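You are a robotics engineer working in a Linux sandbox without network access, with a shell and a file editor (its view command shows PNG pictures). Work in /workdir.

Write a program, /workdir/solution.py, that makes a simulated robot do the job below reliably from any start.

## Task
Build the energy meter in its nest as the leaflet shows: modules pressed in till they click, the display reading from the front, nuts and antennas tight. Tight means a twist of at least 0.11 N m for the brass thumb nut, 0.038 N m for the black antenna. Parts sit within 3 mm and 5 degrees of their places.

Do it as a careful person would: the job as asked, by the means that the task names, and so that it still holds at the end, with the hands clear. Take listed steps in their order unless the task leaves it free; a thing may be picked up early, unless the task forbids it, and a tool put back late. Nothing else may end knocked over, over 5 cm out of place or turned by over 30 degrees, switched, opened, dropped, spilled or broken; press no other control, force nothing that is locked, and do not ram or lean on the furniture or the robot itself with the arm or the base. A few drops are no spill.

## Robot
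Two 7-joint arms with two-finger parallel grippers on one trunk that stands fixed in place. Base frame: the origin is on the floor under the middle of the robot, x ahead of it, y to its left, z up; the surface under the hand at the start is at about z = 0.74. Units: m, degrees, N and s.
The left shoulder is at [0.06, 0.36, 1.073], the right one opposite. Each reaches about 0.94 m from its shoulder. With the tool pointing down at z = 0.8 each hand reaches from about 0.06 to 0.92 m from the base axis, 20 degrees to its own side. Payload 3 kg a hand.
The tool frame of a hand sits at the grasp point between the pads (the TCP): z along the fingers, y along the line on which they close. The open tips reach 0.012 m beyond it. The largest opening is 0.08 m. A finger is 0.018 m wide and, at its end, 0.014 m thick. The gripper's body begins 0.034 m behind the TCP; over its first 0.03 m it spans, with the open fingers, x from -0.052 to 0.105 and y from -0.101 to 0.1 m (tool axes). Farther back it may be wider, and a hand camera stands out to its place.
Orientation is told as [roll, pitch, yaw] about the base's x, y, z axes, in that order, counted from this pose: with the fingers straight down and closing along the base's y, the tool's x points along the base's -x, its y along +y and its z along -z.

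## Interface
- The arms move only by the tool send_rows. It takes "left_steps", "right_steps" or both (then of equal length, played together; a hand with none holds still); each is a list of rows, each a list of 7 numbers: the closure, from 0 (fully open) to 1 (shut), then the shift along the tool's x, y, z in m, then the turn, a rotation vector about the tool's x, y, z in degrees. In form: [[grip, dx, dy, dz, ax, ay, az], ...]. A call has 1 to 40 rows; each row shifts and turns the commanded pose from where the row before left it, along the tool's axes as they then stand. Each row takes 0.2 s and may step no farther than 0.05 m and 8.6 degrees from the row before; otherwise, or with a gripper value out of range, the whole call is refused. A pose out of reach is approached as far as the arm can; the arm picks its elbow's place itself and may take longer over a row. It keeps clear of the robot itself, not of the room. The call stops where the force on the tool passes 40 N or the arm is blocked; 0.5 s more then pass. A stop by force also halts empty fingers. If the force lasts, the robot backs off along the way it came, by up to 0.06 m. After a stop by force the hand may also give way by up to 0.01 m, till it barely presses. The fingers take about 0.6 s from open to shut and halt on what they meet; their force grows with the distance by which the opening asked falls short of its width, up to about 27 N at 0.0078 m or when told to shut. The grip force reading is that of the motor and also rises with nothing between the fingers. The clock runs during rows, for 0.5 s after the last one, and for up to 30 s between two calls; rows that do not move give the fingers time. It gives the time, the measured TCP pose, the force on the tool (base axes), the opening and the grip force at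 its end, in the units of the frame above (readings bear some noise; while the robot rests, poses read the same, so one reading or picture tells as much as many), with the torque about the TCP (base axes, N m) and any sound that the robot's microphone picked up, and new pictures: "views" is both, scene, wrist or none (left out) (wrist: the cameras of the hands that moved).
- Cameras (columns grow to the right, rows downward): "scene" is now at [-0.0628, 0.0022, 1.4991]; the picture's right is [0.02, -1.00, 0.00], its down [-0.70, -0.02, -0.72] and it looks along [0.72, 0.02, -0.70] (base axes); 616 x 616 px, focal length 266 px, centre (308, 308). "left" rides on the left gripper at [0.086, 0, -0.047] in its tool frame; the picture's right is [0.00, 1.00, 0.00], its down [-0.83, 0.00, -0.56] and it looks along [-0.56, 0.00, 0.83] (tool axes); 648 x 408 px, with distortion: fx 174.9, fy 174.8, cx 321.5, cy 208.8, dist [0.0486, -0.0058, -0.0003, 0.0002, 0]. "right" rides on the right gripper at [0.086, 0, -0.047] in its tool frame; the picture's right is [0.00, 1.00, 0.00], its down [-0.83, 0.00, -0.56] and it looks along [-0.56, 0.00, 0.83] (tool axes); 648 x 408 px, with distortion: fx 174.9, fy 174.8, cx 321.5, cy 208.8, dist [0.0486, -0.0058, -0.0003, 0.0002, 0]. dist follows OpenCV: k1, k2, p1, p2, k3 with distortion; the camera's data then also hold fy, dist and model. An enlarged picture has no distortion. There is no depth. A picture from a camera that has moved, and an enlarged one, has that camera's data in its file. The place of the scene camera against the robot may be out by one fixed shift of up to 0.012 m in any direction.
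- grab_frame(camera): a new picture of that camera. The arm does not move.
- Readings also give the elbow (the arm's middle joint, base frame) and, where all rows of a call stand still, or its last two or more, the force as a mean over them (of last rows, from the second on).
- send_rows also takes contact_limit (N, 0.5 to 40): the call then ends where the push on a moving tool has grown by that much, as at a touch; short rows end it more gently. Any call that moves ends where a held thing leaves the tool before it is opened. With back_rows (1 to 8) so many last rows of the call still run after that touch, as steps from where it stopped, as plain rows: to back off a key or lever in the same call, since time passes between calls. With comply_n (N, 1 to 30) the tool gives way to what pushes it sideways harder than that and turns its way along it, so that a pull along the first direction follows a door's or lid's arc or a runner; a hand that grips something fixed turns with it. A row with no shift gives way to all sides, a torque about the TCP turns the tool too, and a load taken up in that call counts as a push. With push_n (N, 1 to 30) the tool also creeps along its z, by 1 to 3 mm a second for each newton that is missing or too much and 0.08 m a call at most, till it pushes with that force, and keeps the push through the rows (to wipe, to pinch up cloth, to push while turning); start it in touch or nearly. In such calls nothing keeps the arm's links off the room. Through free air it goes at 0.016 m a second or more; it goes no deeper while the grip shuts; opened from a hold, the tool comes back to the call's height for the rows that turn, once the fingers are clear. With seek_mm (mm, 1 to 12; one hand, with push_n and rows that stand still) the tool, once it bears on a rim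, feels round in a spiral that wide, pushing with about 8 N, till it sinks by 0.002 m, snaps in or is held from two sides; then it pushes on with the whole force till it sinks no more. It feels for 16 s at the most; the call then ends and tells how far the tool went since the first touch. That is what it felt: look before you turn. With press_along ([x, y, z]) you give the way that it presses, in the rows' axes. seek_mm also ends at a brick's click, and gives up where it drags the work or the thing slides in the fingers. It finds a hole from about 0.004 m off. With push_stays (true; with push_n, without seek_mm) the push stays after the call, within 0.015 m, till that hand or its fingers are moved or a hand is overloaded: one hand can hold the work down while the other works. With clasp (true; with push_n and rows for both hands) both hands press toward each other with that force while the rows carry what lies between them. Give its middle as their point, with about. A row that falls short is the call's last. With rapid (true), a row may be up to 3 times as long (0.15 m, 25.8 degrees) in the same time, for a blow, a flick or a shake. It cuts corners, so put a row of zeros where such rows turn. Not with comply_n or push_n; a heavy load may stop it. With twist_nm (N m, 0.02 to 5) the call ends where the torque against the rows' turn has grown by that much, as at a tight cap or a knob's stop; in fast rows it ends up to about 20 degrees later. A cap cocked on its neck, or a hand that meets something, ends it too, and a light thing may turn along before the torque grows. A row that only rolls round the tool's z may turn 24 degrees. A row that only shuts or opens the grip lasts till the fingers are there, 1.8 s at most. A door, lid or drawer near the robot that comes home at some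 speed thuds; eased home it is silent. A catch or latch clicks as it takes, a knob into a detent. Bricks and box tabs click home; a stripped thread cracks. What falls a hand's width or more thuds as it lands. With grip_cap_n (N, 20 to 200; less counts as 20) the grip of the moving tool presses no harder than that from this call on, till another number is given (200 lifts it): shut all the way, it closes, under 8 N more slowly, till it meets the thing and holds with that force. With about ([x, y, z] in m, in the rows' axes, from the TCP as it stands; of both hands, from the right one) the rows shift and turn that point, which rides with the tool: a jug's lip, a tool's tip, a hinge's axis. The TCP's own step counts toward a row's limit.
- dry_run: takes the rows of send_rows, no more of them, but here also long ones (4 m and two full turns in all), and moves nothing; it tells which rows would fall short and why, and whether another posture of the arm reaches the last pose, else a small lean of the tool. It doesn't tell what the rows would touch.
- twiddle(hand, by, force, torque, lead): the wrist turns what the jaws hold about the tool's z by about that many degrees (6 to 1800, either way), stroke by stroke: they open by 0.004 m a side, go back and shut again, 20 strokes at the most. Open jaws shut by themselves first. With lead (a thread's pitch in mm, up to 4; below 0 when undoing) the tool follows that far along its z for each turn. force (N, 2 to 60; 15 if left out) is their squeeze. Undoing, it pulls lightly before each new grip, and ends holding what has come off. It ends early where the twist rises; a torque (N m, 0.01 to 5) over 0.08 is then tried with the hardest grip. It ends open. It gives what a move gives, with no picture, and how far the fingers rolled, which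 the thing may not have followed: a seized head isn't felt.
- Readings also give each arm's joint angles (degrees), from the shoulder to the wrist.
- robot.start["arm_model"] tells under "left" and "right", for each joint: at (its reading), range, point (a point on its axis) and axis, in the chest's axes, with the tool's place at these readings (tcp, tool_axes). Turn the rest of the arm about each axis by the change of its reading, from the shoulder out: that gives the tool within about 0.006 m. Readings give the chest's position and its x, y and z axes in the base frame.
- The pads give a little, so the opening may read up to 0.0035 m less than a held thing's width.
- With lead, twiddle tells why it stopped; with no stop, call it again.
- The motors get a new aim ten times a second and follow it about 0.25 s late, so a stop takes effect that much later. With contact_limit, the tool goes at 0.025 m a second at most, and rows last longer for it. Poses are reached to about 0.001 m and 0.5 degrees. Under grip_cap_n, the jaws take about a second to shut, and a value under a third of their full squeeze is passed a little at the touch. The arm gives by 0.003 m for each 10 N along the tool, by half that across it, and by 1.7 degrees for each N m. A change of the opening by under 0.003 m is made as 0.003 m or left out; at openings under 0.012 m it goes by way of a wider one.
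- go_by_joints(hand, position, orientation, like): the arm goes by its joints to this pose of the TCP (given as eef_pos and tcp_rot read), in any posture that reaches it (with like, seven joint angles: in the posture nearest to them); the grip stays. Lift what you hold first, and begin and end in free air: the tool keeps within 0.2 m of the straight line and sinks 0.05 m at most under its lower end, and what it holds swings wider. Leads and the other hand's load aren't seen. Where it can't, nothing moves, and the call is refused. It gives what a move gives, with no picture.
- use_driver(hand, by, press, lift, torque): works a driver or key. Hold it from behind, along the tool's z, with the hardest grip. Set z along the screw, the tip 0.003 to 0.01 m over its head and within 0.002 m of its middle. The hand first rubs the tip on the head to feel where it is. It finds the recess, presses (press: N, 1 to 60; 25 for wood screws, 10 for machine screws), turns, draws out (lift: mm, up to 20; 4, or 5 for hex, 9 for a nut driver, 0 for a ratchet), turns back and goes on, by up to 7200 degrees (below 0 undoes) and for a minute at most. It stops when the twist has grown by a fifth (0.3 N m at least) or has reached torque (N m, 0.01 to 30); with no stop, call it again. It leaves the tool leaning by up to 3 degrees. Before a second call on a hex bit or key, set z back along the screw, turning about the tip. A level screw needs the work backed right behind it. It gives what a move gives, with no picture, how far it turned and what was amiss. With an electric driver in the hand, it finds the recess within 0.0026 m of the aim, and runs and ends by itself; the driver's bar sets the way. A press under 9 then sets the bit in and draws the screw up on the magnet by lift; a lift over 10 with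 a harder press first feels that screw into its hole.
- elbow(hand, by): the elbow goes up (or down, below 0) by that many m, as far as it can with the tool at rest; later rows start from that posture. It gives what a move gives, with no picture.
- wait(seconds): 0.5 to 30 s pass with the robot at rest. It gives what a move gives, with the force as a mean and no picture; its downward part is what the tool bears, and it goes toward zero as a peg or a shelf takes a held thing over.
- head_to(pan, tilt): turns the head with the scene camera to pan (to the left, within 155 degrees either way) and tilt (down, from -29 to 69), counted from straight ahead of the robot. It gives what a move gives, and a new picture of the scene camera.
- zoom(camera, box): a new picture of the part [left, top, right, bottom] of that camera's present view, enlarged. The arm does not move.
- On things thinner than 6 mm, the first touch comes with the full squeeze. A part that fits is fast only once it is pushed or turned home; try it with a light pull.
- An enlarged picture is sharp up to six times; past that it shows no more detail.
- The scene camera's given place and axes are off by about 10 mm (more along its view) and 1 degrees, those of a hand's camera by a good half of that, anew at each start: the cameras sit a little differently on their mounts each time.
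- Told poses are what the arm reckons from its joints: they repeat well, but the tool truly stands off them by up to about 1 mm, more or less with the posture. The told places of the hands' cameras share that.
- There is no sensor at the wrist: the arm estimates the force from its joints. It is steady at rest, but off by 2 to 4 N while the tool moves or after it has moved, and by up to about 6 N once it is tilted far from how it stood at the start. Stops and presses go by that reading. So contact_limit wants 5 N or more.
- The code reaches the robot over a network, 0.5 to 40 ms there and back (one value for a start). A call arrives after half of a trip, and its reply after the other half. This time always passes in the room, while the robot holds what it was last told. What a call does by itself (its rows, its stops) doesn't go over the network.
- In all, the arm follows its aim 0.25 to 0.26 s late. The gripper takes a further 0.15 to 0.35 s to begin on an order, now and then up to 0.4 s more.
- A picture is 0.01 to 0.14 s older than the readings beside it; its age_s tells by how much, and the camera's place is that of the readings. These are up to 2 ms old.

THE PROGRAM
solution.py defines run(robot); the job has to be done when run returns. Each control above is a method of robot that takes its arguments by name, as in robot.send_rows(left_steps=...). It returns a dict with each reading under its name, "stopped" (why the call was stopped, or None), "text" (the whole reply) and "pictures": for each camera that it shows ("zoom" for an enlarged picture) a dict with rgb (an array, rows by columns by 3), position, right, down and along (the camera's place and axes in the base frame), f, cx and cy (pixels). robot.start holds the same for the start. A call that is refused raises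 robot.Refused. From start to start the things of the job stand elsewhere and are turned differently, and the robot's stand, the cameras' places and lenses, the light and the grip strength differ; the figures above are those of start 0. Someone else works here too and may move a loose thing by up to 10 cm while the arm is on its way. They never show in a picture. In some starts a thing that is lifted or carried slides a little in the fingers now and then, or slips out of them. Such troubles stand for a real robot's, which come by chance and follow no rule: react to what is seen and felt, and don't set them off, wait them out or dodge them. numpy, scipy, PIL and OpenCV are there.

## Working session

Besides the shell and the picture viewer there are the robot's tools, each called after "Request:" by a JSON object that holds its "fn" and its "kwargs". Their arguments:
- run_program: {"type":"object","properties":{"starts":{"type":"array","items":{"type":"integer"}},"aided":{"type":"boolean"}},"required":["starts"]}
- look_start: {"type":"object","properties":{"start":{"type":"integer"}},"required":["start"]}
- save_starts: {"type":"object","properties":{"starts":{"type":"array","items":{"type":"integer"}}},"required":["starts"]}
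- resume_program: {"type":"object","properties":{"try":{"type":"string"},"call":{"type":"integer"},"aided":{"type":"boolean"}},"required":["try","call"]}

Start 0 reads:
clock: 0.0
left_eef_pos: [0.6337, 0.217, 1.0838]
left_tcp_rot: [0.0, 0.0, 0.0]
left_contact_force: [0.0, 0.0, 0.0]
left_ft_torque: [0.0, 0.0, 0.0]
left_finger_gap: 0.0801
left_grasp_force: 0.0
left_joint angles: [10.1, 7.0, 4.1, 107.8, -0.6, 65.2, 14.4]
left_elbow: [0.1769, 0.3329, 1.377]
right_eef_pos: [0.5637, -0.404, 1.0375]
right_tcp_rot: [0.0, -0.1, 0.1]
right_contact_force: [0.0, 0.0, 0.0]
right_ft_torque: [0.0, 0.0, 0.0]
right_finger_gap: 0.0801
right_grasp_force: 0.0
right_joint angles: [-6.3, -5.0, 1.2, 129.6, 0.1, 55.3, -5.2]
right_elbow: [0.1149, -0.3642, 1.395]
chest position: [0.0, -0.0002, 1.0729]
chest axes: [[1.0, 0.0004, 0.0], [-0.0004, 1.0, 0.0], [0.0, 0.0, 1.0]]
head pan, tilt: [1.2, 44.3]
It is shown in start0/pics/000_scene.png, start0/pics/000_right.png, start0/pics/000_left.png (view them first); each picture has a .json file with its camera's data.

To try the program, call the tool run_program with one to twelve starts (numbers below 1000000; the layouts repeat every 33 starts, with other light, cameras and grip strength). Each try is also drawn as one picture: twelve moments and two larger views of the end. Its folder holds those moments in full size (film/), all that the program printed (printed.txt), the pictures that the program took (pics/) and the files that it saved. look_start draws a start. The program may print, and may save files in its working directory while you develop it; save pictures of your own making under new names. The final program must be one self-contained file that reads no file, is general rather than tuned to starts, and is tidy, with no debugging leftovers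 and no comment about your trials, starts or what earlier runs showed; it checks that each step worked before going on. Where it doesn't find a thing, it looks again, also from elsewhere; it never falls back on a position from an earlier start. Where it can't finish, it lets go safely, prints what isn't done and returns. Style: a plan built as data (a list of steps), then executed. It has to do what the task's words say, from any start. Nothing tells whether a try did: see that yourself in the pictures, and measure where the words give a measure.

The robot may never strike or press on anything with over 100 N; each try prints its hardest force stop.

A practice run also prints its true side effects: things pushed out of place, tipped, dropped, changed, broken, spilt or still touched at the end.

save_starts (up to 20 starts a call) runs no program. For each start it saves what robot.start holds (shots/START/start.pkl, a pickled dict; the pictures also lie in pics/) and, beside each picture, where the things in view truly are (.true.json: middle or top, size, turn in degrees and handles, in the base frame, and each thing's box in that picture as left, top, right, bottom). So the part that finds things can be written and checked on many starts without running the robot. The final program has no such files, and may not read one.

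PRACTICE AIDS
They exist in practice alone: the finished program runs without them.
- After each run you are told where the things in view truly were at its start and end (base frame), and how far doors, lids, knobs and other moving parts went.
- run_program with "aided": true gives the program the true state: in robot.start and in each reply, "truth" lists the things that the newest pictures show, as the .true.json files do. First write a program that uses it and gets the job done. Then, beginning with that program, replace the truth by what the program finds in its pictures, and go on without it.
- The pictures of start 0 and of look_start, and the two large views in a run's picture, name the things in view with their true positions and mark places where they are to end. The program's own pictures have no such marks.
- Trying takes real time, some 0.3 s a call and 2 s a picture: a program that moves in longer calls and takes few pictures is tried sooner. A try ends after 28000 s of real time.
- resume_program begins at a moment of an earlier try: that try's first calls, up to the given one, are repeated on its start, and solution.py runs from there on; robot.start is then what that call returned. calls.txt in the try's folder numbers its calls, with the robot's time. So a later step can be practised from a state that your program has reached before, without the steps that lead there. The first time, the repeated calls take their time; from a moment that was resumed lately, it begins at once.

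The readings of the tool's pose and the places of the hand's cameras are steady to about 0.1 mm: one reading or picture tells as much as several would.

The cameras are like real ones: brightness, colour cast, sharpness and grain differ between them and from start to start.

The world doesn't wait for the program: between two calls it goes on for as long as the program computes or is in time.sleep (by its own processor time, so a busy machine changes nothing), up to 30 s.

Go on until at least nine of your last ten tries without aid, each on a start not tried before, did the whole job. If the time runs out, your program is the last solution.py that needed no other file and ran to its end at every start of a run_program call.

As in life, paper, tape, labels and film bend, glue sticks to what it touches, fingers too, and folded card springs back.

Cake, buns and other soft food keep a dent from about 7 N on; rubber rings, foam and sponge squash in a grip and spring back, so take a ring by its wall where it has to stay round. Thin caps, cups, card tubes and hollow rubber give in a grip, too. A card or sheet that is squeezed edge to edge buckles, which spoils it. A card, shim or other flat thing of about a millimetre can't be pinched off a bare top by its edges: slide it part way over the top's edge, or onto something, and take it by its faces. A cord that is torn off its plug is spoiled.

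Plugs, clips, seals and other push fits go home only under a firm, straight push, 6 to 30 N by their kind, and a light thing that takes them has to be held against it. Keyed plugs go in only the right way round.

```bash
cd /workdir; ls -laR . | head -50; cat start0/pics/*.json; nproc; python3 -c "import cv2, numpy, scipy; print(cv2.__version__, numpy.__version__, scipy.__version__)"
```

```text
.:
total 16
drwxr-xr-x  4 agent agent 4096 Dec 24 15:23 .
drwxr-xr-x 22 root  root  4096 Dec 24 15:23 ..
drwxr-xr-x  2 agent agent 4096 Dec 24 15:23 pics
drwxr-xr-x  3 agent agent 4096 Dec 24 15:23 start0

./pics:
total 8
drwxr-xr-x 2 agent agent 4096 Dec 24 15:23 .
drwxr-xr-x 4 agent agent 4096 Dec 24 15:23 ..

./start0:
total 12
drwxr-xr-x 3 agent agent 4096 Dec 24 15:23 .
drwxr-xr-x 4 agent agent 4096 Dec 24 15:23 ..
drwxr-xr-x 2 agent agent 4096 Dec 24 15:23 pics

./start0/pics:
total 1264
drwxr-xr-x 2 agent agent   4096 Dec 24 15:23 .
drwxr-xr-x 3 agent agent   4096 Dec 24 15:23 ..
-rw-r--r-- 1 agent agent    271 Jan  1  1970 000_left.json
-rw-r--r-- 1 agent agent 416818 Jan  1  1970 000_left.png
-rw-r--r-- 1 agent agent    275 Jan  1  1970 000_right.json
-rw-r--r-- 1 agent agent 358553 Jan  1  1970 000_right.png
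-rw-r--r-- 1 agent agent    198 Jan  1  1970 000_scene.json
-rw-r--r-- 1 agent agent 494728 Jan  1  1970 000_scene.png
{"position": [0.547, 0.2171, 1.1305], "right": [0.0003, 1.0, -0.0004], "down": [0.8267, 0.0, 0.5626], "along": [0.5626, -0.0005, -0.8267], "f": 174.9, "cx": 321.5, "cy": 208.8, "fy": 174.8, "dist": [0.0486, -0.0058, -0.0003, 0.0002, 0], "model": "radial", "age_s": 0.037}{"position": [0.4777, -0.4041, 1.083], "right": [-0.0014, 1.0, -0.0005], "down": [0.8262, 0.0015, 0.5635], "along": [0.5635, 0.0005, -0.8262], "f": 174.9, "cx": 321.5, "cy": 208.8, "fy": 174.8, "dist": [0.0486, -0.0058, -0.0003, 0.0002, 0], "model": "radial", "age_s": 0.026}{"position": [-0.0628, 0.0022, 1.4991], "right": [0.022, -0.9998, 0.0], "down": [-0.6986, -0.0153, -0.7154], "along": [0.7152, 0.0157, -0.6987], "f": 266.2, "cx": 308.0, "cy": 308.0, "age_s": 0.017}2
4.12.0 2.3.5 1.16.1
```

View /workdir/start0/pics/000_scene.png

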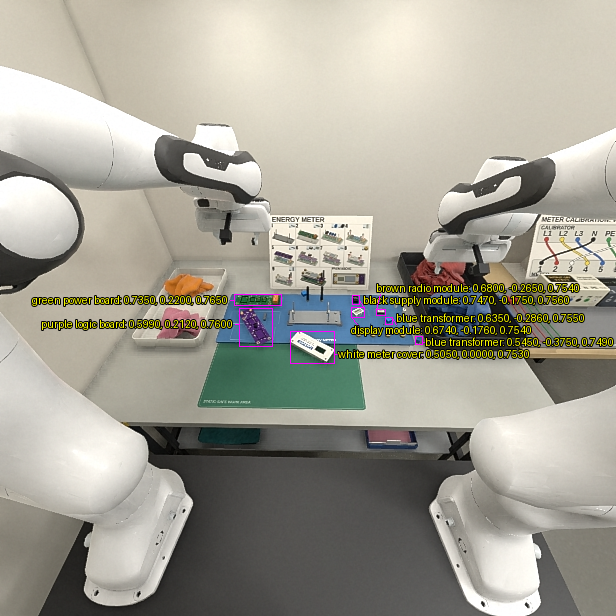

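View /workdir/start0/pics/000_right.png

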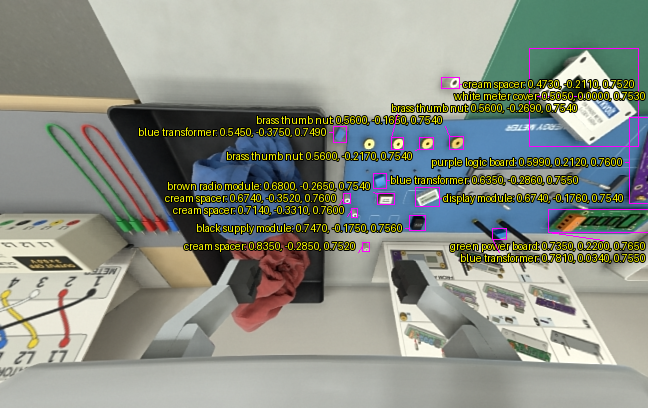

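View /workdir/start0/pics/000_left.png

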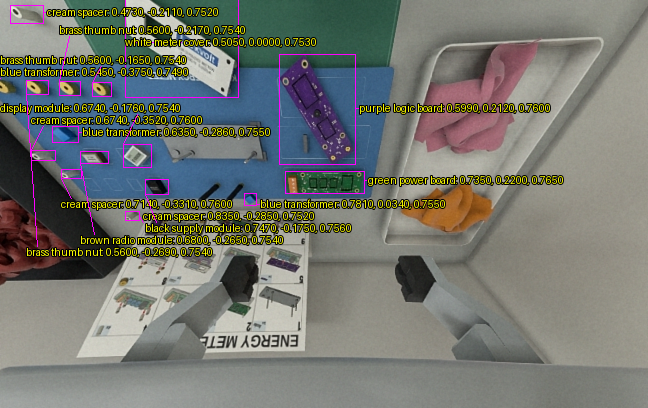

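```bash
cd /workdir; cat > solution.py <<'EOF'
import numpy as np
from PIL import Image
def run(robot):
    print({k:v for k,v in robot.start.items() if k not in('pictures',)})
    def z(name,cam,box):
        r=robot.zoom(camera=cam,box=box)
        p=r['pictures']['zoom']
        print(name,{k:v for k,v in p.items() if k!='rgb'},p['rgb'].shape)
        Image.fromarray(p['rgb']).save(name+'.png')
        return r
    r=z('leaf','scene',[265,205,380,300])
    print(r['text'])
    z('leafA','scene',[268,212,325,260])
    z('leafB','scene',[320,212,378,260])
    z('leafC','scene',[268,250,325,295])
    z('mat','scene',[210,270,440,380])
    z('matL','scene',[220,275,330,375])
    z('matR','scene',[330,275,440,375])
EOF
```

```text
(no output)
```

Request:
{"fn": "run_program", "kwargs": {"starts": [0], "aided": true}}

```text
start 0: the program ran to its end; ended at 1 s after 7 calls; force stops 0; side effects: none; picture: runs/001_start0/film.png
truly, at the start (base frame, m): green power board middle [0.735, 0.22, 0.765], turned -90.0 degrees; purple logic board middle [0.599, 0.212, 0.76], turned 33.0 degrees; white meter cover middle [0.505, 0.0, 0.753], turned 59.0 degrees; cream spacer middle [0.473, -0.211, 0.752], turned -94.0 degrees; cream spacer middle [0.835, -0.285, 0.752], turned 55.0 degrees; cream spacer middle [0.674, -0.352, 0.76], turned -150.0 degrees; cream spacer middle [0.714, -0.331, 0.76], turned -146.0 degrees; black supply module middle [0.747, -0.175, 0.756], turned -90.0 degrees; blue transformer middle [0.781, 0.034, 0.755], turned 16.0 degrees; blue transformer middle [0.545, -0.375, 0.749], turned -119.0 degrees; blue transformer middle [0.635, -0.286, 0.755], turned 115.0 degrees; display module middle [0.674, -0.176, 0.754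], turned -54.0 degrees; brown radio module middle [0.68, -0.265, 0.754], turned -90.0 degrees; brass thumb nut middle [0.56, -0.165, 0.754], turned -90.0 degrees; brass thumb nut middle [0.56, -0.217, 0.754], turned -90.0 degrees; brass thumb nut middle [0.56, -0.269, 0.754], turned -90.0 degrees
truly, at the end (base frame, m): green power board middle [0.735, 0.22, 0.765], turned -90.0 degrees; purple logic board middle [0.599, 0.212, 0.76], turned 33.0 degrees; white meter cover middle [0.505, 0.0, 0.753], turned 59.0 degrees; cream spacer middle [0.473, -0.211, 0.752], turned -94.0 degrees; cream spacer middle [0.835, -0.285, 0.752], turned 55.0 degrees; cream spacer middle [0.674, -0.352, 0.76], turned -150.0 degrees; cream spacer middle [0.714, -0.331, 0.76], turned -146.0 degrees; black supply module middle [0.747, -0.175, 0.756], turned -90.0 degrees; blue transformer middle [0.781, 0.034, 0.755], turned 16.0 degrees; blue transformer middle [0.545, -0.375, 0.749], turned -119.0 degrees; blue transformer middle [0.635, -0.286, 0.755], turned 115.0 degrees; display module middle [0.674, -0.176, 0.754], turned -54.0 degrees; brown radio module middle [0.68, -0.265, 0.754], turned -90.0 degrees; brass thumb nut middle [0.56, -0.165, 0.754], turned -90.0 degrees; brass thumb nut middle [0.56, -0.217, 0.754], turned -90.0 degrees; brass thumb nut middle [0.56, -0.269, 0.754], turned -90.0 degrees
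.0], [-99.0, 99.0], [-164.0, 164.0], [6.0, 174.0], [-164.0, 164.0], [-33.0, 179.0], [-209.0, 119.0]], 'point': [[0.06, -0.36, 0.0], [0.06, -0.36, 0.0], [0.0327, -0.357, 0.3148], [0.1146, -0.3642, 0.322], [0.4759, -0.3964, 0.1714], [0.4759, -0.3964, 0.1714], [0.5637, -0.4042, 0.0645]], 'axis': [[0.0, 0.0, 1.0], [0.1092, 0.994, 0.0], [-0.0863, 0.0095, 0.9962], [0.0879, 0.9961, -0.0019], [0.8192, -0.0733, -0.5688], [0.0892, 0.996, 0.0], [0.001, -0.0001, -1.0]], 'slides': [False, False, False, False, False, False, False], 'tcp': [0.5638, -0.4042, -0.0355], 'tool_axes': [[-1.0, -0.0016, -0.001], [-0.0016, 1.0, -0.0001], [0.001, -0.0001, -1.0]]}}}
leaf {'position': array([-0.0628,  0.0022,  1.4991]), 'right': array([ 0.0217, -0.9998,  0.    ]), 'down': array([-0.6986, -0.0152, -0.7154]), 'along': array([ 0.7152,  0.0155, -0.6987]), 'f': 1425.8, 'cx': 230.3, 'cy': 605.3, 'age_s': 0.023} (616, 616, 3)
5.36 times; it has an f, cx and cy of its own
leafA {'position': array([-0.0628,  0.0022,  1.4991]), 'right': array([ 0.0215, -0.9998,  0.    ]), 'down': array([-0.6986, -0.015 , -0.7154]), 'along': array([ 0.7152,  0.0154, -0.6987]), 'f': 2876.6, 'cx': 432.3, 'cy': 1086.1, 'age_s': 0.043} (616, 616, 3)
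leafB {'position': array([-0.0628,  0.0022,  1.4991]), 'right': array([ 0.0215, -0.9998,  0.    ]), 'down': array([-0.6986, -0.0151, -0.7154]), 'along': array([ 0.7152,  0.0154, -0.6987]), 'f': 2827.0, 'cx': -127.4, 'cy': 1072.7, 'age_s': 0.039} (616, 616, 3)
leafC {'position': array([-0.0628,  0.0022,  1.4991]), 'right': array([ 0.0215, -0.9998,  0.    ]), 'down': array([-0.6986, -0.0151, -0.7154]), 'along': array([ 0.7152,  0.0154, -0.6987]), 'f': 2876.6, 'cx': 432.3, 'cy': 691.6, 'age_s': 0.025} (616, 616, 3)
mat {'position': array([-0.0628,  0.0022,  1.4991]), 'right': array([ 0.0216, -0.9998,  0.    ]), 'down': array([-0.6986, -0.0151, -0.7154]), 'along': array([ 0.7152,  0.0154, -0.6987]), 'f': 712.9, 'cx': 262.5, 'cy': 262.5, 'age_s': 0.021} (616, 616, 3)
matL {'position': array([-0.0628,  0.0022,  1.4991]), 'right': array([ 0.0216, -0.9998,  0.    ]), 'down': array([-0.6986, -0.0151, -0.7154]), 'along': array([ 0.7152,  0.0154, -0.6987]), 'f': 1490.6, 'cx': 492.8, 'cy': 212.8, 'age_s': 0.017} (616, 616, 3)
matR {'position': array([-0.0628,  0.0022,  1.4991]), 'right': array([ 0.0216, -0.9998,  0.    ]), 'down': array([-0.6986, -0.0151, -0.7154]), 'along': array([ 0.7152,  0.0154, -0.6987]), 'f': 1490.6, 'cx': -123.2, 'cy': 212.8, 'age_s': 0.046} (616, 616, 3)
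```

Request:
{"fn": "save_starts", "kwargs": {"starts": [0,1,2,3,4,5,6,7,8,9,10,11,12,13,14,15,16,17,18,19]}}

```text
shots/0: start.pkl, pics/000_scene.true.json, pics/000_right.true.json, pics/000_left.true.json
shots/1: start.pkl, pics/000_scene.true.json, pics/000_right.true.json, pics/000_left.true.json
shots/2: start.pkl, pics/000_scene.true.json, pics/000_right.true.json, pics/000_left.true.json
shots/3: start.pkl, pics/000_scene.true.json, pics/000_right.true.json, pics/000_left.true.json
shots/4: start.pkl, pics/000_scene.true.json, pics/000_right.true.json, pics/000_left.true.json
shots/5: start.pkl, pics/000_scene.true.json, pics/000_right.true.json, pics/000_left.true.json
shots/6: start.pkl, pics/000_scene.true.json, pics/000_right.true.json, pics/000_left.true.json
shots/7: start.pkl, pics/000_scene.true.json, pics/000_right.true.json, pics/000_left.true.json
shots/8: start.pkl, pics/000_scene.true.json, pics/000_right.true.json, pics/000_left.true.json
shots/9: start.pkl, pics/000_scene.true.json, pics/000_right.true.json, pics/000_left.true.json
shots/10: start.pkl, pics/000_scene.true.json, pics/000_right.true.json, pics/000_left.true.json
shots/11: start.pkl, pics/000_scene.true.json, pics/000_right.true.json, pics/000_left.true.json
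shots/12: start.pkl, pics/000_scene.true.json, pics/000_right.true.json, pics/000_left.true.json
shots/13: start.pkl, pics/000_scene.true.json, pics/000_right.true.json, pics/000_left.true.json
shots/14: start.pkl, pics/000_scene.true.json, pics/000_right.true.json, pics/000_left.true.json
shots/15: start.pkl, pics/000_scene.true.json, pics/000_right.true.json, pics/000_left.true.json
shots/16: start.pkl, pics/000_scene.true.json, pics/000_right.true.json, pics/000_left.true.json
shots/17: start.pkl, pics/000_scene.true.json, pics/000_right.true.json, pics/000_left.true.json
shots/18: start.pkl, pics/000_scene.true.json, pics/000_right.true.json, pics/000_left.true.json
shots/19: start.pkl, pics/000_scene.true.json, pics/000_right.true.json, pics/000_left.true.json
```

```bash
cd /workdir; ls -R runs/001_start0; cat runs/001_start0/printed.txt | head -c 9000; cat runs/001_start0/calls.txt
```

```text
runs/001_start0:
calls.txt
film
film.png
leaf.png
leafA.png
leafB.png
leafC.png
mat.png
matL.png
matR.png
pics
printed.txt
solution.py

runs/001_start0/film:
00_0s.png
01_0s.png
02_0s.png
03_0s.png
04_0s.png
05_0s.png
06_1s.png
07_1s.png
08_1s.png
09_1s.png
10_1s.png
11_1s.png

runs/001_start0/pics:
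000_left.json
000_left.png
000_right.json
000_right.png
000_scene.json
000_scene.png
001_zoom.json
001_zoom.png
002_zoom.json
002_zoom.png
003_zoom.json
003_zoom.png
004_zoom.json
004_zoom.png
005_zoom.json
005_zoom.png
006_zoom.json
006_zoom.png
007_zoom.json
007_zoom.png
{'stopped': None, 'text': 'clock: 0.0\nleft_eef_pos: [0.6337, 0.217, 1.0838]\nleft_tcp_rot: [0.0, 0.0, 0.0]\nleft_contact_force: [0.0, 0.0, 0.0]\nleft_ft_torque: [0.0, 0.0, 0.0]\nleft_finger_gap: 0.0801\nleft_grasp_force: 0.0\nleft_joint angles: [10.1, 7.0, 4.1, 107.8, -0.6, 65.2, 14.4]\nleft_elbow: [0.1769, 0.3329, 1.377]\nright_eef_pos: [0.5637, -0.404, 1.0375]\nright_tcp_rot: [0.0, -0.1, 0.1]\nright_contact_force: [0.0, 0.0, 0.0]\nright_ft_torque: [0.0, 0.0, 0.0]\nright_finger_gap: 0.0801\nright_grasp_force: 0.0\nright_joint angles: [-6.3, -5.0, 1.2, 129.6, 0.1, 55.3, -5.2]\nright_elbow: [0.1149, -0.3642, 1.395]\nchest position: [0.0, -0.0002, 1.0729]\nchest axes: [[1.0, 0.0004, 0.0], [-0.0004, 1.0, 0.0], [0.0, 0.0, 1.0]]\nhead pan, tilt: [1.2, 44.3]', 'clock': 0.0, 'left_eef_pos': [0.6337, 0.217, 1.0838], 'left_tcp_rot': [0.0, 0.0, 0.0], 'left_contact_force': [0.0, 0.0, 0.0], 'left_ft_torque': [0.0, 0.0, 0.0], 'left_finger_gap': 0.0801, 'left_grasp_force': 0.0, 'left_joint angles': [10.1, 7.0, 4.1, 107.8, -0.6, 65.2, 14.4], 'left_elbow': [0.1769, 0.3329, 1.377], 'right_eef_pos': [0.5637, -0.404, 1.0375], 'right_tcp_rot': [0.0, -0.1, 0.1], 'right_contact_force': [0.0, 0.0, 0.0], 'right_ft_torque': [0.0, 0.0, 0.0], 'right_finger_gap': 0.0801, 'right_grasp_force': 0.0, 'right_joint angles': [-6.3, -5.0, 1.2, 129.6, 0.1, 55.3, -5.2], 'right_elbow': [0.1149, -0.3642, 1.395], 'chest position': [0.0, -0.0002, 1.0729], 'chest axes': [[1.0, 0.0004, 0.0], [-0.0004, 1.0, 0.0], [0.0, 0.0, 1.0]], 'head pan, tilt':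 [1.2, 44.3], 'truth': [{'name': 'green power board', 'centre': [0.735, 0.22, 0.765], 'size': [0.18, 0.056, 0.017], 'yaw': -90.0, 'tilt': 0, 'foot_top_z': [0.757, 0.774]}, {'name': 'purple logic board', 'centre': [0.599, 0.212, 0.76], 'size': [0.18, 0.056, 0.013], 'yaw': 33.0, 'tilt': 4, 'foot_top_z': [0.748, 0.772]}, {'name': 'white meter cover', 'centre': [0.505, 0.0, 0.753], 'size': [0.146, 0.056, 0.018], 'yaw': 59.0, 'tilt': 3, 'foot_top_z': [0.74, 0.767]}, {'name': 'cream spacer', 'centre': [0.473, -0.211, 0.752], 'size': [0.012, 0.012, 0.024], 'yaw': -94.0, 'tilt': 0, 'foot_top_z': [0.74, 0.764]}, {'name': 'cream spacer', 'centre': [0.835, -0.285, 0.752], 'size': [0.012, 0.012, 0.024], 'yaw': 55.0, 'tilt': 0, 'foot_top_z': [0.74, 0.764]}, {'name': 'cream spacer', 'centre': [0.674, -0.352, 0.76], 'size': [0.012, 0.012, 0.024], 'yaw': -150.0, 'tilt': 0, 'foot_top_z': [0.748, 0.772]}, {'name': 'cream spacer', 'centre': [0.714, -0.331, 0.76], 'size': [0.012, 0.012, 0.024], 'yaw': -146.0, 'tilt': 0, 'foot_top_z': [0.748, 0.772]}, {'name': 'black supply module', 'centre': [0.747, -0.175, 0.756], 'size': [0.022, 0.034, 0.016], 'yaw': -90.0, 'tilt': 0, 'foot_top_z': [0.748, 0.764]}, {'name': 'blue transformer', 'centre': [0.781, 0.034, 0.755], 'size': [0.014, 0.02, 0.019], 'yaw': 16.0, 'tilt': 90, 'foot_top_z': [0.748, 0.762]}, {'name': 'blue transformer', 'centre': [0.545, -0.375, 0.749], 'size': [0.014, 0.02, 0.019], 'yaw': -119.0, 'tilt': 180, 'foot_top_z': [0.74, 0.759]}, {'name': 'blue transformer', 'centre': [0.635, -0.286, 0.755], 'size': [0.014, 0.02, 0.019], 'yaw': 115.0, 'tilt': 90, 'foot_top_z': [0.748, 0.762]}, {'name': 'display module', 'centre': [0.674, -0.176, 0.754], 'size': [0.04, 0.026, 0.013], 'yaw': -54.0, 'tilt': 0, 'foot_top_z': [0.748, 0.761]}, {'name':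 'brown radio module', 'centre': [0.68, -0.265, 0.754], 'size': [0.03, 0.022, 0.013], 'yaw': -90.0, 'tilt': 0, 'foot_top_z': [0.748, 0.761]}, {'name': 'brass thumb nut', 'centre': [0.56, -0.165, 0.754], 'size': [0.018, 0.018, 0.013], 'yaw': -90.0, 'tilt': 0, 'foot_top_z': [0.748, 0.761]}, {'name': 'brass thumb nut', 'centre': [0.56, -0.217, 0.754], 'size': [0.018, 0.018, 0.013], 'yaw': -90.0, 'tilt': 0, 'foot_top_z': [0.748, 0.761]}, {'name': 'brass thumb nut', 'centre': [0.56, -0.269, 0.754], 'size': [0.018, 0.018, 0.013], 'yaw': -90.0, 'tilt': 0, 'foot_top_z': [0.748, 0.761]}], 'arm_model': {'left': {'at': [10.12, 6.96, 4.08, 107.82, -0.55, 65.24, 14.38], 'range': [[-164.0, 164.0], [-99.0, 99.0], [-164.0, 164.0], [6.0, 174.0], [-164.0, 164.0], [-33.0, 179.0], [-209.0, 119.0]], 'point': [[0.06, 0.36, 0.0], [0.06, 0.36, 0.0], [0.0977, 0.3533, 0.3137], [0.1771, 0.3332, 0.3037], [0.5485, 0.2387, 0.2178], [0.5485, 0.2387, 0.2178], [0.6337, 0.2168, 0.1108]], 'axis': [[0.0, 0.0, -1.0], [0.1756, 0.9845, 0.0], [-0.1193, 0.0213, -0.9926], [0.2447, 0.9696, -0.0086], [-0.8796, 0.2257, 0.4187], [0.2486, 0.9686, 0.0001], [-0.0001, -0.0001, 1.0]], 'slides': [False, False, False, False, False, False, False], 'tcp': [0.6338, 0.2168, 0.0108], 'tool_axes': [[-1.0, 0.0002, -0.0001], [0.0002, 1.0, 0.0001], [0.0001, 0.0001, -1.0]]}, 'right': {'at': [-6.27, -4.98, 1.23, 129.65, 0.13, 55.28, -5.21], 'range': [[-164.0, 164.0], [-99.0, 99.0], [-164.0, 164.0], [6.0, 174.0], [-164.0, 164.0], [-33.0, 179.0], [-209.0, 119.0]], 'point': [[0.06, -0.36, 0.0], [0.06, -0.36, 0.0], [0.0327, -0.357, 0.3148], [0.1146, -0.3642, 0.322], [0.4759, -0.3964, 0.1714], [0.4759, -0.3964, 0.1714], [0.5637, -0.4042, 0.0645]], 'axis': [[0.0, 0.0, 1.0], [0.1092, 0.994, 0.0], [-0.0863, 0.0095, 0.9962], [0.0879, 0.9961,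 -0.0019], [0.8192, -0.0733, -0.5688], [0.0892, 0.996, 0.0], [0.001, -0.0001, -1.0]], 'slides': [False, False, False, False, False, False, False], 'tcp': [0.5638, -0.4042, -0.0355], 'tool_axes': [[-1.0, -0.0016, -0.001], [-0.0016, 1.0, -0.0001], [0.001, -0.0001, -1.0]]}}}
leaf {'position': array([-0.0628,  0.0022,  1.4991]), 'right': array([ 0.0217, -0.9998,  0.    ]), 'down': array([-0.6986, -0.0152, -0.7154]), 'along': array([ 0.7152,  0.0155, -0.6987]), 'f': 1425.8, 'cx': 230.3, 'cy': 605.3, 'age_s': 0.023} (616, 616, 3)
5.36 times; it has an f, cx and cy of its own
leafA {'position': array([-0.0628,  0.0022,  1.4991]), 'right': array([ 0.0215, -0.9998,  0.    ]), 'down': array([-0.6986, -0.015 , -0.7154]), 'along': array([ 0.7152,  0.0154, -0.6987]), 'f': 2876.6, 'cx': 432.3, 'cy': 1086.1, 'age_s': 0.043} (616, 616, 3)
leafB {'position': array([-0.0628,  0.0022,  1.4991]), 'right': array([ 0.0215, -0.9998,  0.    ]), 'down': array([-0.6986, -0.0151, -0.7154]), 'along': array([ 0.7152,  0.0154, -0.6987]), 'f': 2827.0, 'cx': -127.4, 'cy': 1072.7, 'age_s': 0.039} (616, 616, 3)
leafC {'position': array([-0.0628,  0.0022,  1.4991]), 'right': array([ 0.0215, -0.9998,  0.    ]), 'down': array([-0.6986, -0.0151, -0.7154]), 'along': array([ 0.7152,  0.0154, -0.6987]), 'f': 2876.6, 'cx': 432.3, 'cy': 691.6, 'age_s': 0.025} (616, 616, 3)
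mat {'position': array([-0.0628,  0.0022,  1.4991]), 'right': array([ 0.0216, -0.9998,  0.    ]), 'down': array([-0.6986, -0.0151, -0.7154]), 'along': array([ 0.7152,  0.0154, -0.6987]), 'f': 712.9, 'cx': 262.5, 'cy': 262.5, 'age_s': 0.021} (616, 616, 3)
matL {'position': array([-0.0628,  0.0022,  1.4991]), 'right': array([ 0.0216, -0.9998,  0.    ]), 'down': array([-0.6986, -0.0151, -0.7154]), 'along': array([ 0.7152,  0.0154, -0.6987]), 'f': 1490.6, 'cx': 492.8, 'cy': 212.8, 'age_s': 0.017} (616, 616, 3)
matR {'position': array([-0.0628,  0.0022,  1.4991]), 'right': array([ 0.0216, -0.9998,  0.    ]), 'down': array([-0.6986, -0.0151, -0.7154]), 'along': array([ 0.7152,  0.0154, -0.6987]), 'f': 1490.6, 'cx': -123.2, 'cy': 212.8, 'age_s': 0.046} (616, 616, 3)
1 0.0 s zoom
2 0.3 s zoom
3 0.5 s zoom
4 0.7 s zoom
5 0.9 s zoom
6 1.2 s zoom
7 1.4 s zoom
```

View /workdir/runs/001_start0/leaf.png

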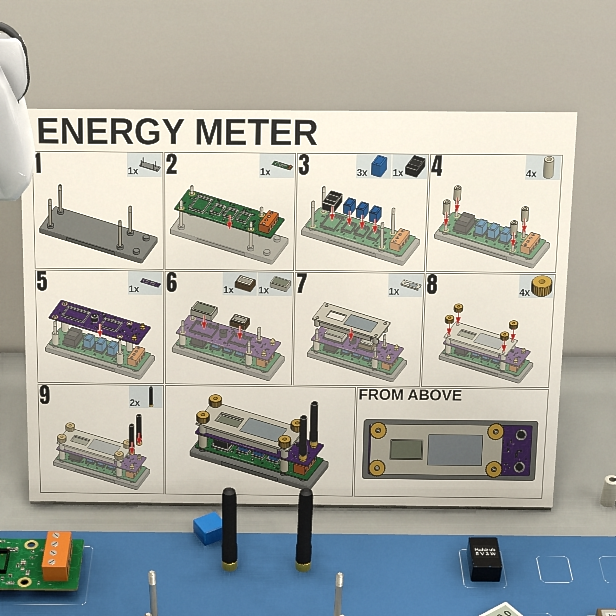

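View /workdir/runs/001_start0/film.png

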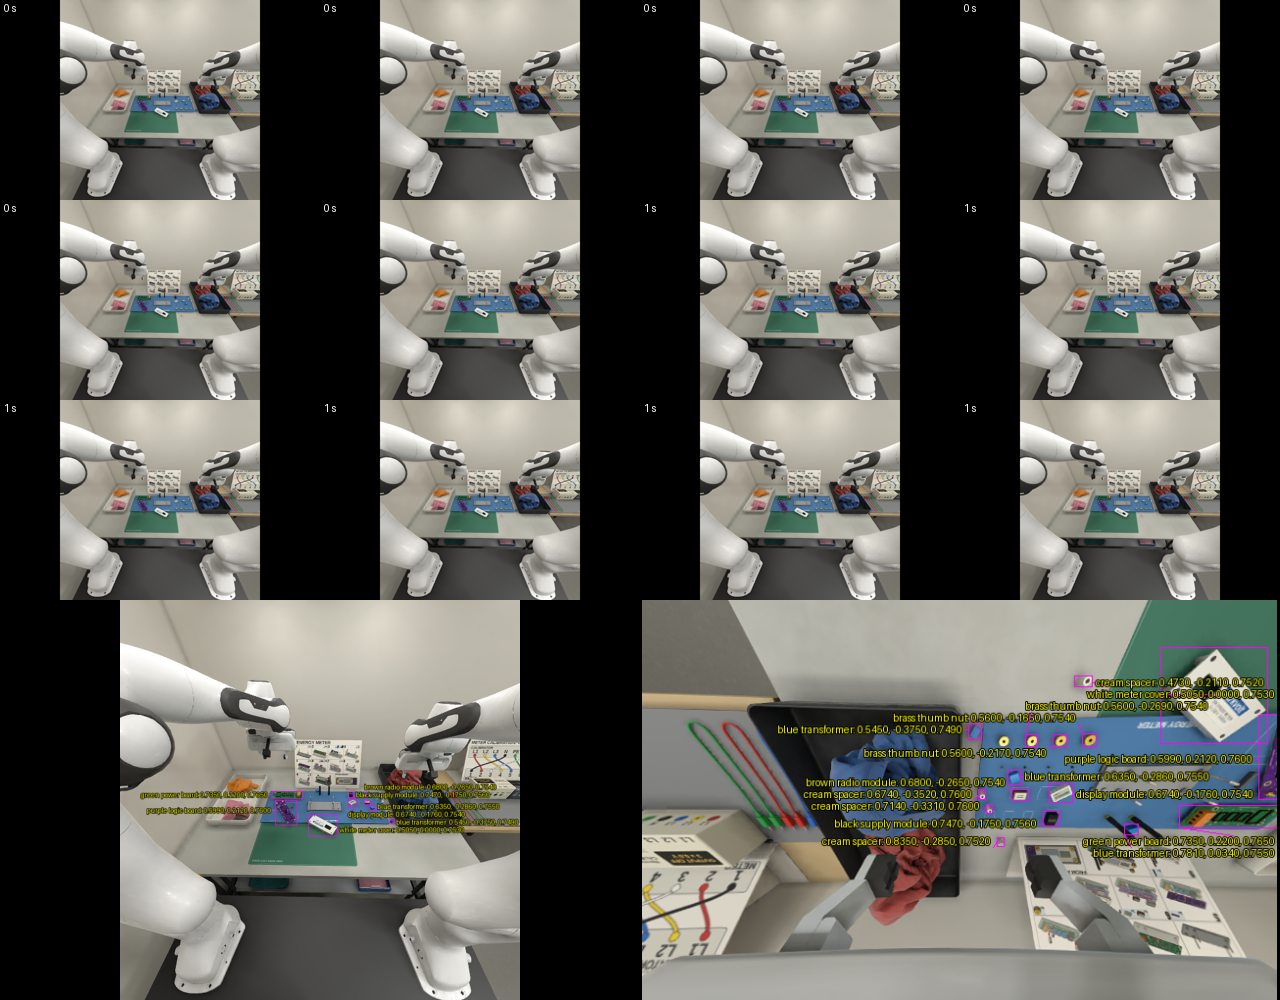

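View /workdir/runs/001_start0/matL.png

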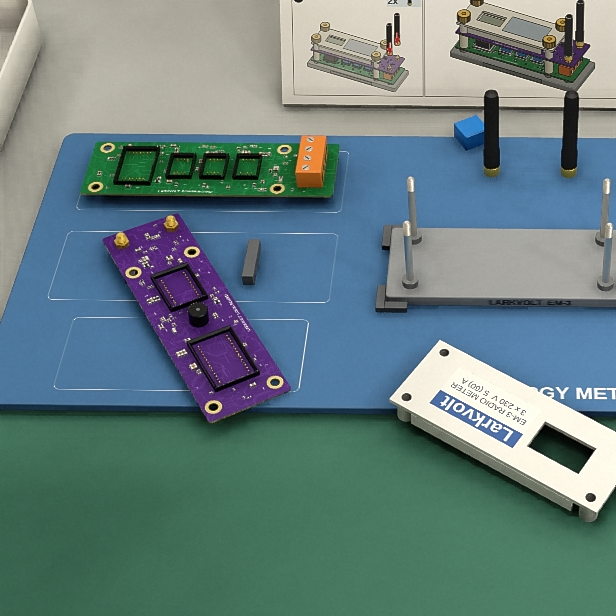

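View /workdir/runs/001_start0/matR.png

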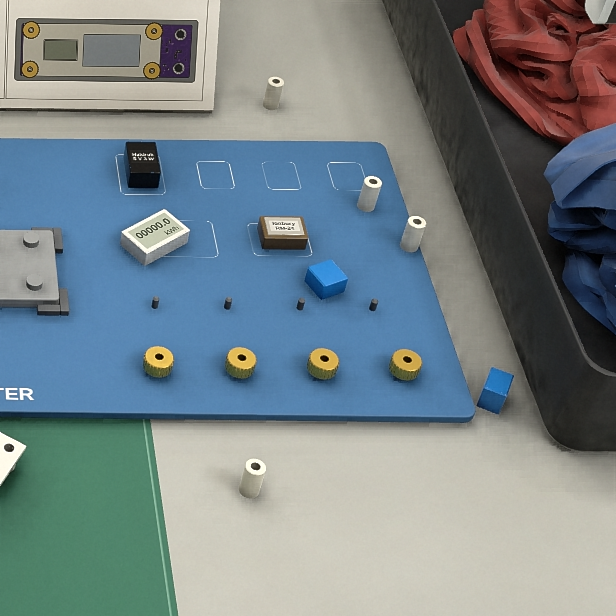

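```bash
cd /workdir; cat shots/1/pics/000_scene.true.json | head -c 1500; echo; python3 - <<'EOF'
import json,glob
for s in range(20):
    seen={}
    for c in ('scene','left','right'):
        d=json.load(open(f'shots/{s}/pics/000_{c}.true.json'))
        if isinstance(d,dict): d=d.get('things',d)
        for t in d:
            seen[(t['name'],tuple(t['centre']))]=t
    print('START',s,len(seen))
    for k,t in sorted(seen.items()):
        if t['tilt']!=0 or s<2: print('   ',t['name'],t['centre'],t['size'] if s<2 else '',t['yaw'],t['tilt'],t['foot_top_z'])
EOF
```

```text
{"time_s": 0.0, "things": [{"name": "green power board", "centre": [0.499, 0.175, 0.754], "size": [0.18, 0.056, 0.017], "yaw": -142.0, "tilt": 4, "foot_top_z": [0.74, 0.769], "box": [257, 289, 293, 328]}, {"name": "purple logic board", "centre": [0.569, 0.392, 0.759], "size": [0.18, 0.056, 0.013], "yaw": -27.0, "tilt": 5, "foot_top_z": [0.747, 0.77], "box": [202, 274, 243, 309]}, {"name": "white meter cover", "centre": [0.446, 0.001, 0.749], "size": [0.146, 0.056, 0.018], "yaw": 99.0, "tilt": 0, "foot_top_z": [0.74, 0.758], "box": [300, 311, 342, 329]}, {"name": "cream spacer", "centre": [0.8, 0.104, 0.752], "size": [0.012, 0.012, 0.024], "yaw": 51.0, "tilt": 0, "foot_top_z": [0.74, 0.764]}, {"name": "cream spacer", "centre": [0.674, -0.17, 0.76], "size": [0.012, 0.012, 0.024], "yaw": 63.0, "tilt": 0, "foot_top_z": [0.748, 0.772]}, {"name": "cream spacer", "centre": [0.448, -0.11, 0.752], "size": [0.012, 0.012, 0.024], "yaw": -143.0, "tilt": 0, "foot_top_z": [0.74, 0.764]}, {"name": "cream spacer", "centre": [0.637, -0.057, 0.76], "size": [0.012, 0.012, 0.024], "yaw": -17.0, "tilt": 0, "foot_top_z": [0.748, 0.772]}, {"name": "black supply module", "centre": [0.747, -0.025, 0.756], "size": [0.022, 0.034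, 0.016], "yaw": -90.0, "tilt": 0, "foot_top_z": [0.748, 0.764], "box": [326, 259, 331, 267]}, {"name": "blue transformer", "centre": [0.771, 0.067, 0.755], "size": [0.014, 0.02, 0.019], "yaw": -98.0, "tilt": 90, "foot_top_z": [0.748, 0.762]}, {"name": "blue transformer", "centr
START 0 16
    black supply module [0.747, -0.175, 0.756] [0.022, 0.034, 0.016] -90.0 0 [0.748, 0.764]
    blue transformer [0.545, -0.375, 0.749] [0.014, 0.02, 0.019] -119.0 180 [0.74, 0.759]
    blue transformer [0.635, -0.286, 0.755] [0.014, 0.02, 0.019] 115.0 90 [0.748, 0.762]
    blue transformer [0.781, 0.034, 0.755] [0.014, 0.02, 0.019] 16.0 90 [0.748, 0.762]
    brass thumb nut [0.56, -0.269, 0.754] [0.018, 0.018, 0.013] -90.0 0 [0.748, 0.761]
    brass thumb nut [0.56, -0.217, 0.754] [0.018, 0.018, 0.013] -90.0 0 [0.748, 0.761]
    brass thumb nut [0.56, -0.165, 0.754] [0.018, 0.018, 0.013] -90.0 0 [0.748, 0.761]
    brown radio module [0.68, -0.265, 0.754] [0.03, 0.022, 0.013] -90.0 0 [0.748, 0.761]
    cream spacer [0.473, -0.211, 0.752] [0.012, 0.012, 0.024] -94.0 0 [0.74, 0.764]
    cream spacer [0.674, -0.352, 0.76] [0.012, 0.012, 0.024] -150.0 0 [0.748, 0.772]
    cream spacer [0.714, -0.331, 0.76] [0.012, 0.012, 0.024] -146.0 0 [0.748, 0.772]
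    cream spacer [0.835, -0.285, 0.752] [0.012, 0.012, 0.024] 55.0 0 [0.74, 0.764]
    display module [0.674, -0.176, 0.754] [0.04, 0.026, 0.013] -54.0 0 [0.748, 0.761]
    green power board [0.735, 0.22, 0.765] [0.18, 0.056, 0.017] -90.0 0 [0.757, 0.774]
    purple logic board [0.599, 0.212, 0.76] [0.18, 0.056, 0.013] 33.0 4 [0.748, 0.772]
    white meter cover [0.505, 0.0, 0.753] [0.146, 0.056, 0.018] 59.0 3 [0.74, 0.767]
START 1 16
    black supply module [0.747, -0.025, 0.756] [0.022, 0.034, 0.016] -90.0 0 [0.748, 0.764]
    blue transformer [0.754, -0.166, 0.755] [0.014, 0.02, 0.019] -105.0 90 [0.748, 0.762]
    blue transformer [0.771, 0.067, 0.755] [0.014, 0.02, 0.019] -98.0 90 [0.748, 0.762]
    blue transformer [0.855, -0.148, 0.747] [0.014, 0.02, 0.019] 61.0 90 [0.74, 0.754]
    brass thumb nut [0.547, -0.052, 0.754] [0.018, 0.018, 0.013] 65.0 0 [0.748, 0.761]
    brass thumb nut [0.56, -0.119, 0.754] [0.018, 0.018, 0.013] -90.0 0 [0.748, 0.761]
    brass thumb nut [0.56, -0.015, 0.754] [0.018, 0.018, 0.013] -90.0 0 [0.748, 0.761]
    brown radio module [0.68, -0.115, 0.754] [0.03, 0.022, 0.013] -90.0 0 [0.748, 0.761]
    cream spacer [0.448, -0.11, 0.752] [0.012, 0.012, 0.024] -143.0 0 [0.74, 0.764]
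    cream spacer [0.637, -0.057, 0.76] [0.012, 0.012, 0.024] -17.0 0 [0.748, 0.772]
    cream spacer [0.674, -0.17, 0.76] [0.012, 0.012, 0.024] 63.0 0 [0.748, 0.772]
    cream spacer [0.8, 0.104, 0.752] [0.012, 0.012, 0.024] 51.0 0 [0.74, 0.764]
    display module [0.678, -0.033, 0.754] [0.04, 0.026, 0.013] 81.0 0 [0.748, 0.761]
    green power board [0.499, 0.175, 0.754] [0.18, 0.056, 0.017] -142.0 4 [0.74, 0.769]
    purple logic board [0.569, 0.392, 0.759] [0.18, 0.056, 0.013] -27.0 5 [0.747, 0.77]
    white meter cover [0.446, 0.001, 0.749] [0.146, 0.056, 0.018] 99.0 0 [0.74, 0.758]
START 2 16
    blue transformer [0.622, -0.375, 0.747]  -49.0 90 [0.74, 0.754]
    blue transformer [0.65, -0.308, 0.755]  -56.0 90 [0.748, 0.762]
    blue transformer [0.684, -0.353, 0.755]  -96.0 90 [0.748, 0.762]
    white meter cover [0.544, 0.042, 0.753]  46.0 3 [0.74, 0.767]
START 3 16
    blue transformer [0.594, -0.133, 0.755]  104.0 90 [0.748, 0.762]
    blue transformer [0.634, -0.214, 0.755]  -177.0 90 [0.748, 0.762]
    blue transformer [0.782, -0.196, 0.755]  10.0 90 [0.748, 0.762]
    white meter cover [0.515, 0.207, 0.753]  139.0 4 [0.74, 0.767]
START 4 16
    blue transformer [0.612, -0.089, 0.755]  61.0 90 [0.748, 0.762]
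    blue transformer [0.734, -0.233, 0.755]  -107.0 90 [0.748, 0.762]
    blue transformer [0.877, -0.163, 0.747]  -9.0 90 [0.74, 0.754]
    green power board [0.604, 0.259, 0.762]  -2.0 11 [0.748, 0.775]
    purple logic board [0.583, 0.338, 0.76]  1.0 11 [0.748, 0.772]
    white meter cover [0.47, 0.156, 0.753]  -172.0 4 [0.74, 0.767]
START 5 16
    blue transformer [0.797, -0.043, 0.751]  0.0 104 [0.74, 0.762]
    blue transformer [0.8, -0.127, 0.747]  172.0 90 [0.74, 0.754]
    blue transformer [0.872, -0.229, 0.747]  85.0 90 [0.74, 0.754]
    white meter cover [0.469, 0.239, 0.753]  38.0 3 [0.74, 0.767]
START 6 16
    blue transformer [0.701, -0.191, 0.755]  1.0 90 [0.748, 0.762]
    blue transformer [0.797, -0.09, 0.755]  166.0 90 [0.748, 0.762]
    blue transformer [0.827, -0.045, 0.755]  17.0 90 [0.748, 0.762]
    white meter cover [0.563, 0.023, 0.753]  113.0 3 [0.74, 0.767]
START 7 16
    blue transformer [0.536, -0.217, 0.753]  -90.0 110 [0.74, 0.765]
    blue transformer [0.758, 0.014, 0.755]  -105.0 90 [0.748, 0.762]
    blue transformer [0.85, -0.114, 0.747]  60.0 90 [0.74, 0.754]
    green power board [0.69, 0.391, 0.765]  94.0 7 [0.748, 0.781]
START 8 16
    blue transformer [0.45, -0.277, 0.747]  75.0 90 [0.74, 0.754]
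    blue transformer [0.597, -0.248, 0.755]  126.0 90 [0.748, 0.762]
    blue transformer [0.806, -0.087, 0.749]  -31.0 180 [0.74, 0.759]
    cream spacer [0.769, -0.322, 0.746]  179.0 90 [0.738, 0.753]
    purple logic board [0.642, 0.33, 0.761]  93.0 7 [0.744, 0.778]
START 9 16
    blue transformer [0.495, -0.244, 0.747]  -32.0 90 [0.74, 0.754]
    blue transformer [0.678, -0.254, 0.755]  114.0 90 [0.748, 0.762]
    blue transformer [0.861, -0.169, 0.747]  -154.0 90 [0.74, 0.754]
    cream spacer [0.763, -0.322, 0.746]  -1.0 90 [0.738, 0.753]
    white meter cover [0.505, 0.064, 0.753]  83.0 4 [0.74, 0.767]
START 10 16
    blue transformer [0.8, 0.045, 0.75]  35.0 90 [0.74, 0.761]
    blue transformer [0.904, -0.26, 0.747]  45.0 90 [0.74, 0.754]
    white meter cover [0.49, 0.065, 0.753]  -57.0 3 [0.74, 0.767]
START 11 16
    blue transformer [0.515, -0.172, 0.751]  167.0 95 [0.74, 0.763]
    blue transformer [0.683, -0.37, 0.752]  -90.0 106 [0.74, 0.763]
    blue transformer [0.758, -0.077, 0.755]  -56.0 90 [0.748, 0.762]
    white meter cover [0.51, 0.212, 0.753]  -171.0 4 [0.74, 0.767]
START 12 16
    blue transformer [0.688, -0.256, 0.755]  -136.0 90 [0.748, 0.762]
    blue transformer [0.83, -0.324, 0.755]  7.0 90 [0.748, 0.762]
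    blue transformer [0.938, -0.316, 0.747]  -21.0 90 [0.74, 0.754]
    purple logic board [0.541, 0.26, 0.751]  -111.0 5 [0.74, 0.763]
    white meter cover [0.562, 0.106, 0.753]  3.0 4 [0.74, 0.767]
START 13 16
    blue transformer [0.8, -0.143, 0.755]  -77.0 90 [0.748, 0.762]
    blue transformer [0.848, -0.314, 0.75]  -14.0 62 [0.74, 0.761]
    blue transformer [0.938, -0.277, 0.747]  43.0 90 [0.74, 0.754]
    cream spacer [0.805, -0.422, 0.746]  0.0 90 [0.738, 0.753]
    purple logic board [0.56, 0.178, 0.752]  94.0 10 [0.74, 0.764]
    white meter cover [0.537, -0.045, 0.753]  152.0 4 [0.74, 0.767]
START 14 16
    blue transformer [0.799, -0.032, 0.755]  93.0 90 [0.748, 0.762]
    blue transformer [0.813, -0.111, 0.755]  153.0 90 [0.748, 0.762]
    blue transformer [0.852, 0.034, 0.747]  -59.0 90 [0.74, 0.754]
    green power board [0.736, 0.371, 0.763]  -128.0 6 [0.748, 0.779]
    purple logic board [0.567, 0.074, 0.753]  95.0 11 [0.74, 0.766]
START 15 16
    blue transformer [0.494, -0.213, 0.747]  150.0 90 [0.74, 0.754]
    blue transformer [0.733, -0.322, 0.755]  28.0 90 [0.748, 0.762]
    blue transformer [0.871, -0.279, 0.747]  -28.0 90 [0.74, 0.754]
    purple logic board [0.648, 0.249, 0.761]  19.0 5 [0.746, 0.775]
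START 16 16
    blue transformer [0.443, -0.129, 0.747]  173.0 90 [0.74, 0.754]
    blue transformer [0.638, -0.325, 0.747]  -171.0 90 [0.74, 0.754]
    blue transformer [0.698, -0.287, 0.755]  -169.0 90 [0.748, 0.762]
    cream spacer [0.798, -0.072, 0.746]  88.0 90 [0.738, 0.753]
    purple logic board [0.494, 0.091, 0.752]  0.0 4 [0.74, 0.764]
START 17 16
    blue transformer [0.634, -0.131, 0.755]  136.0 90 [0.748, 0.762]
    blue transformer [0.774, -0.228, 0.755]  175.0 90 [0.748, 0.762]
    blue transformer [0.892, -0.202, 0.747]  -142.0 90 [0.74, 0.754]
    cream spacer [0.799, -0.07, 0.746]  -97.0 90 [0.738, 0.753]
    white meter cover [0.493, 0.313, 0.753]  1.0 4 [0.74, 0.767]
START 18 16
    blue transformer [0.539, -0.092, 0.747]  39.0 90 [0.74, 0.754]
    blue transformer [0.667, -0.247, 0.755]  -171.0 90 [0.748, 0.762]
    white meter cover [0.558, 0.283, 0.753]  179.0 4 [0.74, 0.767]
START 19 16
    blue transformer [0.495, -0.19, 0.747]  -148.0 90 [0.74, 0.754]
    blue transformer [0.621, -0.379, 0.747]  -168.0 90 [0.74, 0.754]
    blue transformer [0.791, -0.306, 0.753]  0.0 78 [0.74, 0.765]
```

```bash
cd /workdir; python3 - <<'EOF'
import pickle,numpy as np,cv2
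ims=[]
for s in range(12):
    d=pickle.load(open(f'shots/{s}/start.pkl','rb'))
    p=d['pictures']['scene']
    print(s,np.round(p['position'],3),p['f'],d['head pan, tilt'],d['left_eef_pos'],d['right_eef_pos'],d['left_tcp_rot'],d['chest position'],d['pictures']['left']['f'],d['pictures']['right']['f'])
    im=p['rgb'][170:430,130:500]
    im=cv2.resize(im,None,fx=1.4,fy=1.4,interpolation=cv2.INTER_CUBIC).copy()
    cv2.putText(im,str(s),(5,20),0,0.7,(255,0,0),2)
    ims.append(im)
m=np.vstack([np.hstack(ims[i*3:i*3+3]) for i in range(4)])
cv2.imwrite('/tmp/m.png',m[:,:,::-1])
EOF
```

```text
0 [-0.063  0.002  1.499] 266.2 [1.2, 44.3] [0.6337, 0.217, 1.0838] [0.5637, -0.404, 1.0375] [0.0, 0.0, 0.0] [0.0, -0.0002, 1.0729] 174.9 174.9
1 [-0.072  0.005  1.487] 246.1 [3.0, 51.6] [0.573, 0.2665, 1.0215] [0.6128, -0.2417, 1.0618] [0.0, 0.0, 0.0] [0.0, -0.0, 1.0729] 174.9 174.9
2 [-0.069 -0.01   1.491] 316.5 [-6.3, 49.0] [0.6663, 0.1604, 0.9939] [0.4426, -0.3333, 1.0801] [0.0, 0.0, 0.0] [-0.0, 0.0001, 1.0731] 174.9 174.9
3 [-7.400e-02 -1.000e-03  1.484e+00] 290.8 [-0.7, 53.1] [0.5159, 0.2024, 1.0058] [0.5596, -0.3637, 1.0509] [0.0, 0.0, -0.2] [0.0001, -0.0001, 1.0729] 174.9 174.9
4 [-0.078  0.018  1.481] 289.6 [11.8, 55.0] [0.6534, 0.1611, 1.0924] [0.5501, -0.2373, 1.0379] [0.0, 0.0, 0.0] [0.0, -0.0, 1.0729] 174.9 174.9
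5 [-7.600e-02  1.000e-03  1.481e+00] 268.3 [0.9, 55.0] [0.5992, 0.2106, 1.0485] [0.5686, -0.3031, 1.0828] [0.0, 0.0, 0.0] [-0.0002, 0.0, 1.073] 174.9 174.9
6 [-0.067  0.007  1.493] 248.9 [4.1, 47.7] [0.602, 0.1874, 1.0278] [0.4771, -0.3115, 1.0327] [0.0, 0.0, 0.0] [-0.0, 0.0, 1.0731] 174.9 174.9
7 [-0.077  0.014  1.482] 301.4 [9.4, 54.8] [0.4847, 0.2525, 1.0788] [0.4979, -0.1938, 1.0948] [0.0, 0.0, 0.0] [0.0, -0.0, 1.073] 174.9 174.9
8 [-0.058 -0.011  1.508] 229.7 [-5.7, 39.6] [0.4778, 0.0849, 1.0603] [0.5842, -0.3537, 1.0739] [0.0, 0.0, 0.1] [0.0, 0.0001, 1.0732] 174.9 174.9
9 [-6.400e-02  1.000e-03  1.497e+00] 236.8 [0.3, 45.3] [0.5661, 0.2012, 1.0654] [0.4346, -0.2835, 1.0188] [0.0, 0.0, 0.0] [0.0001, 0.0, 1.0731] 174.9 174.9
10 [-0.057 -0.002  1.51 ] 294.1 [-1.1, 38.2] [0.5723, 0.1833, 1.023] [0.5146, -0.2996, 1.0687] [0.0, 0.0, 0.0] [0.0001, 0.0, 1.0731] 174.9 174.9
11 [-0.079 -0.004  1.479] 262.9 [-2.6, 56.7] [0.5516, 0.1627, 1.0421] [0.5673, -0.3493, 1.0173] [0.0, -0.1, 0.0] [0.0, -0.0001, 1.0729] 174.9 174.9
```

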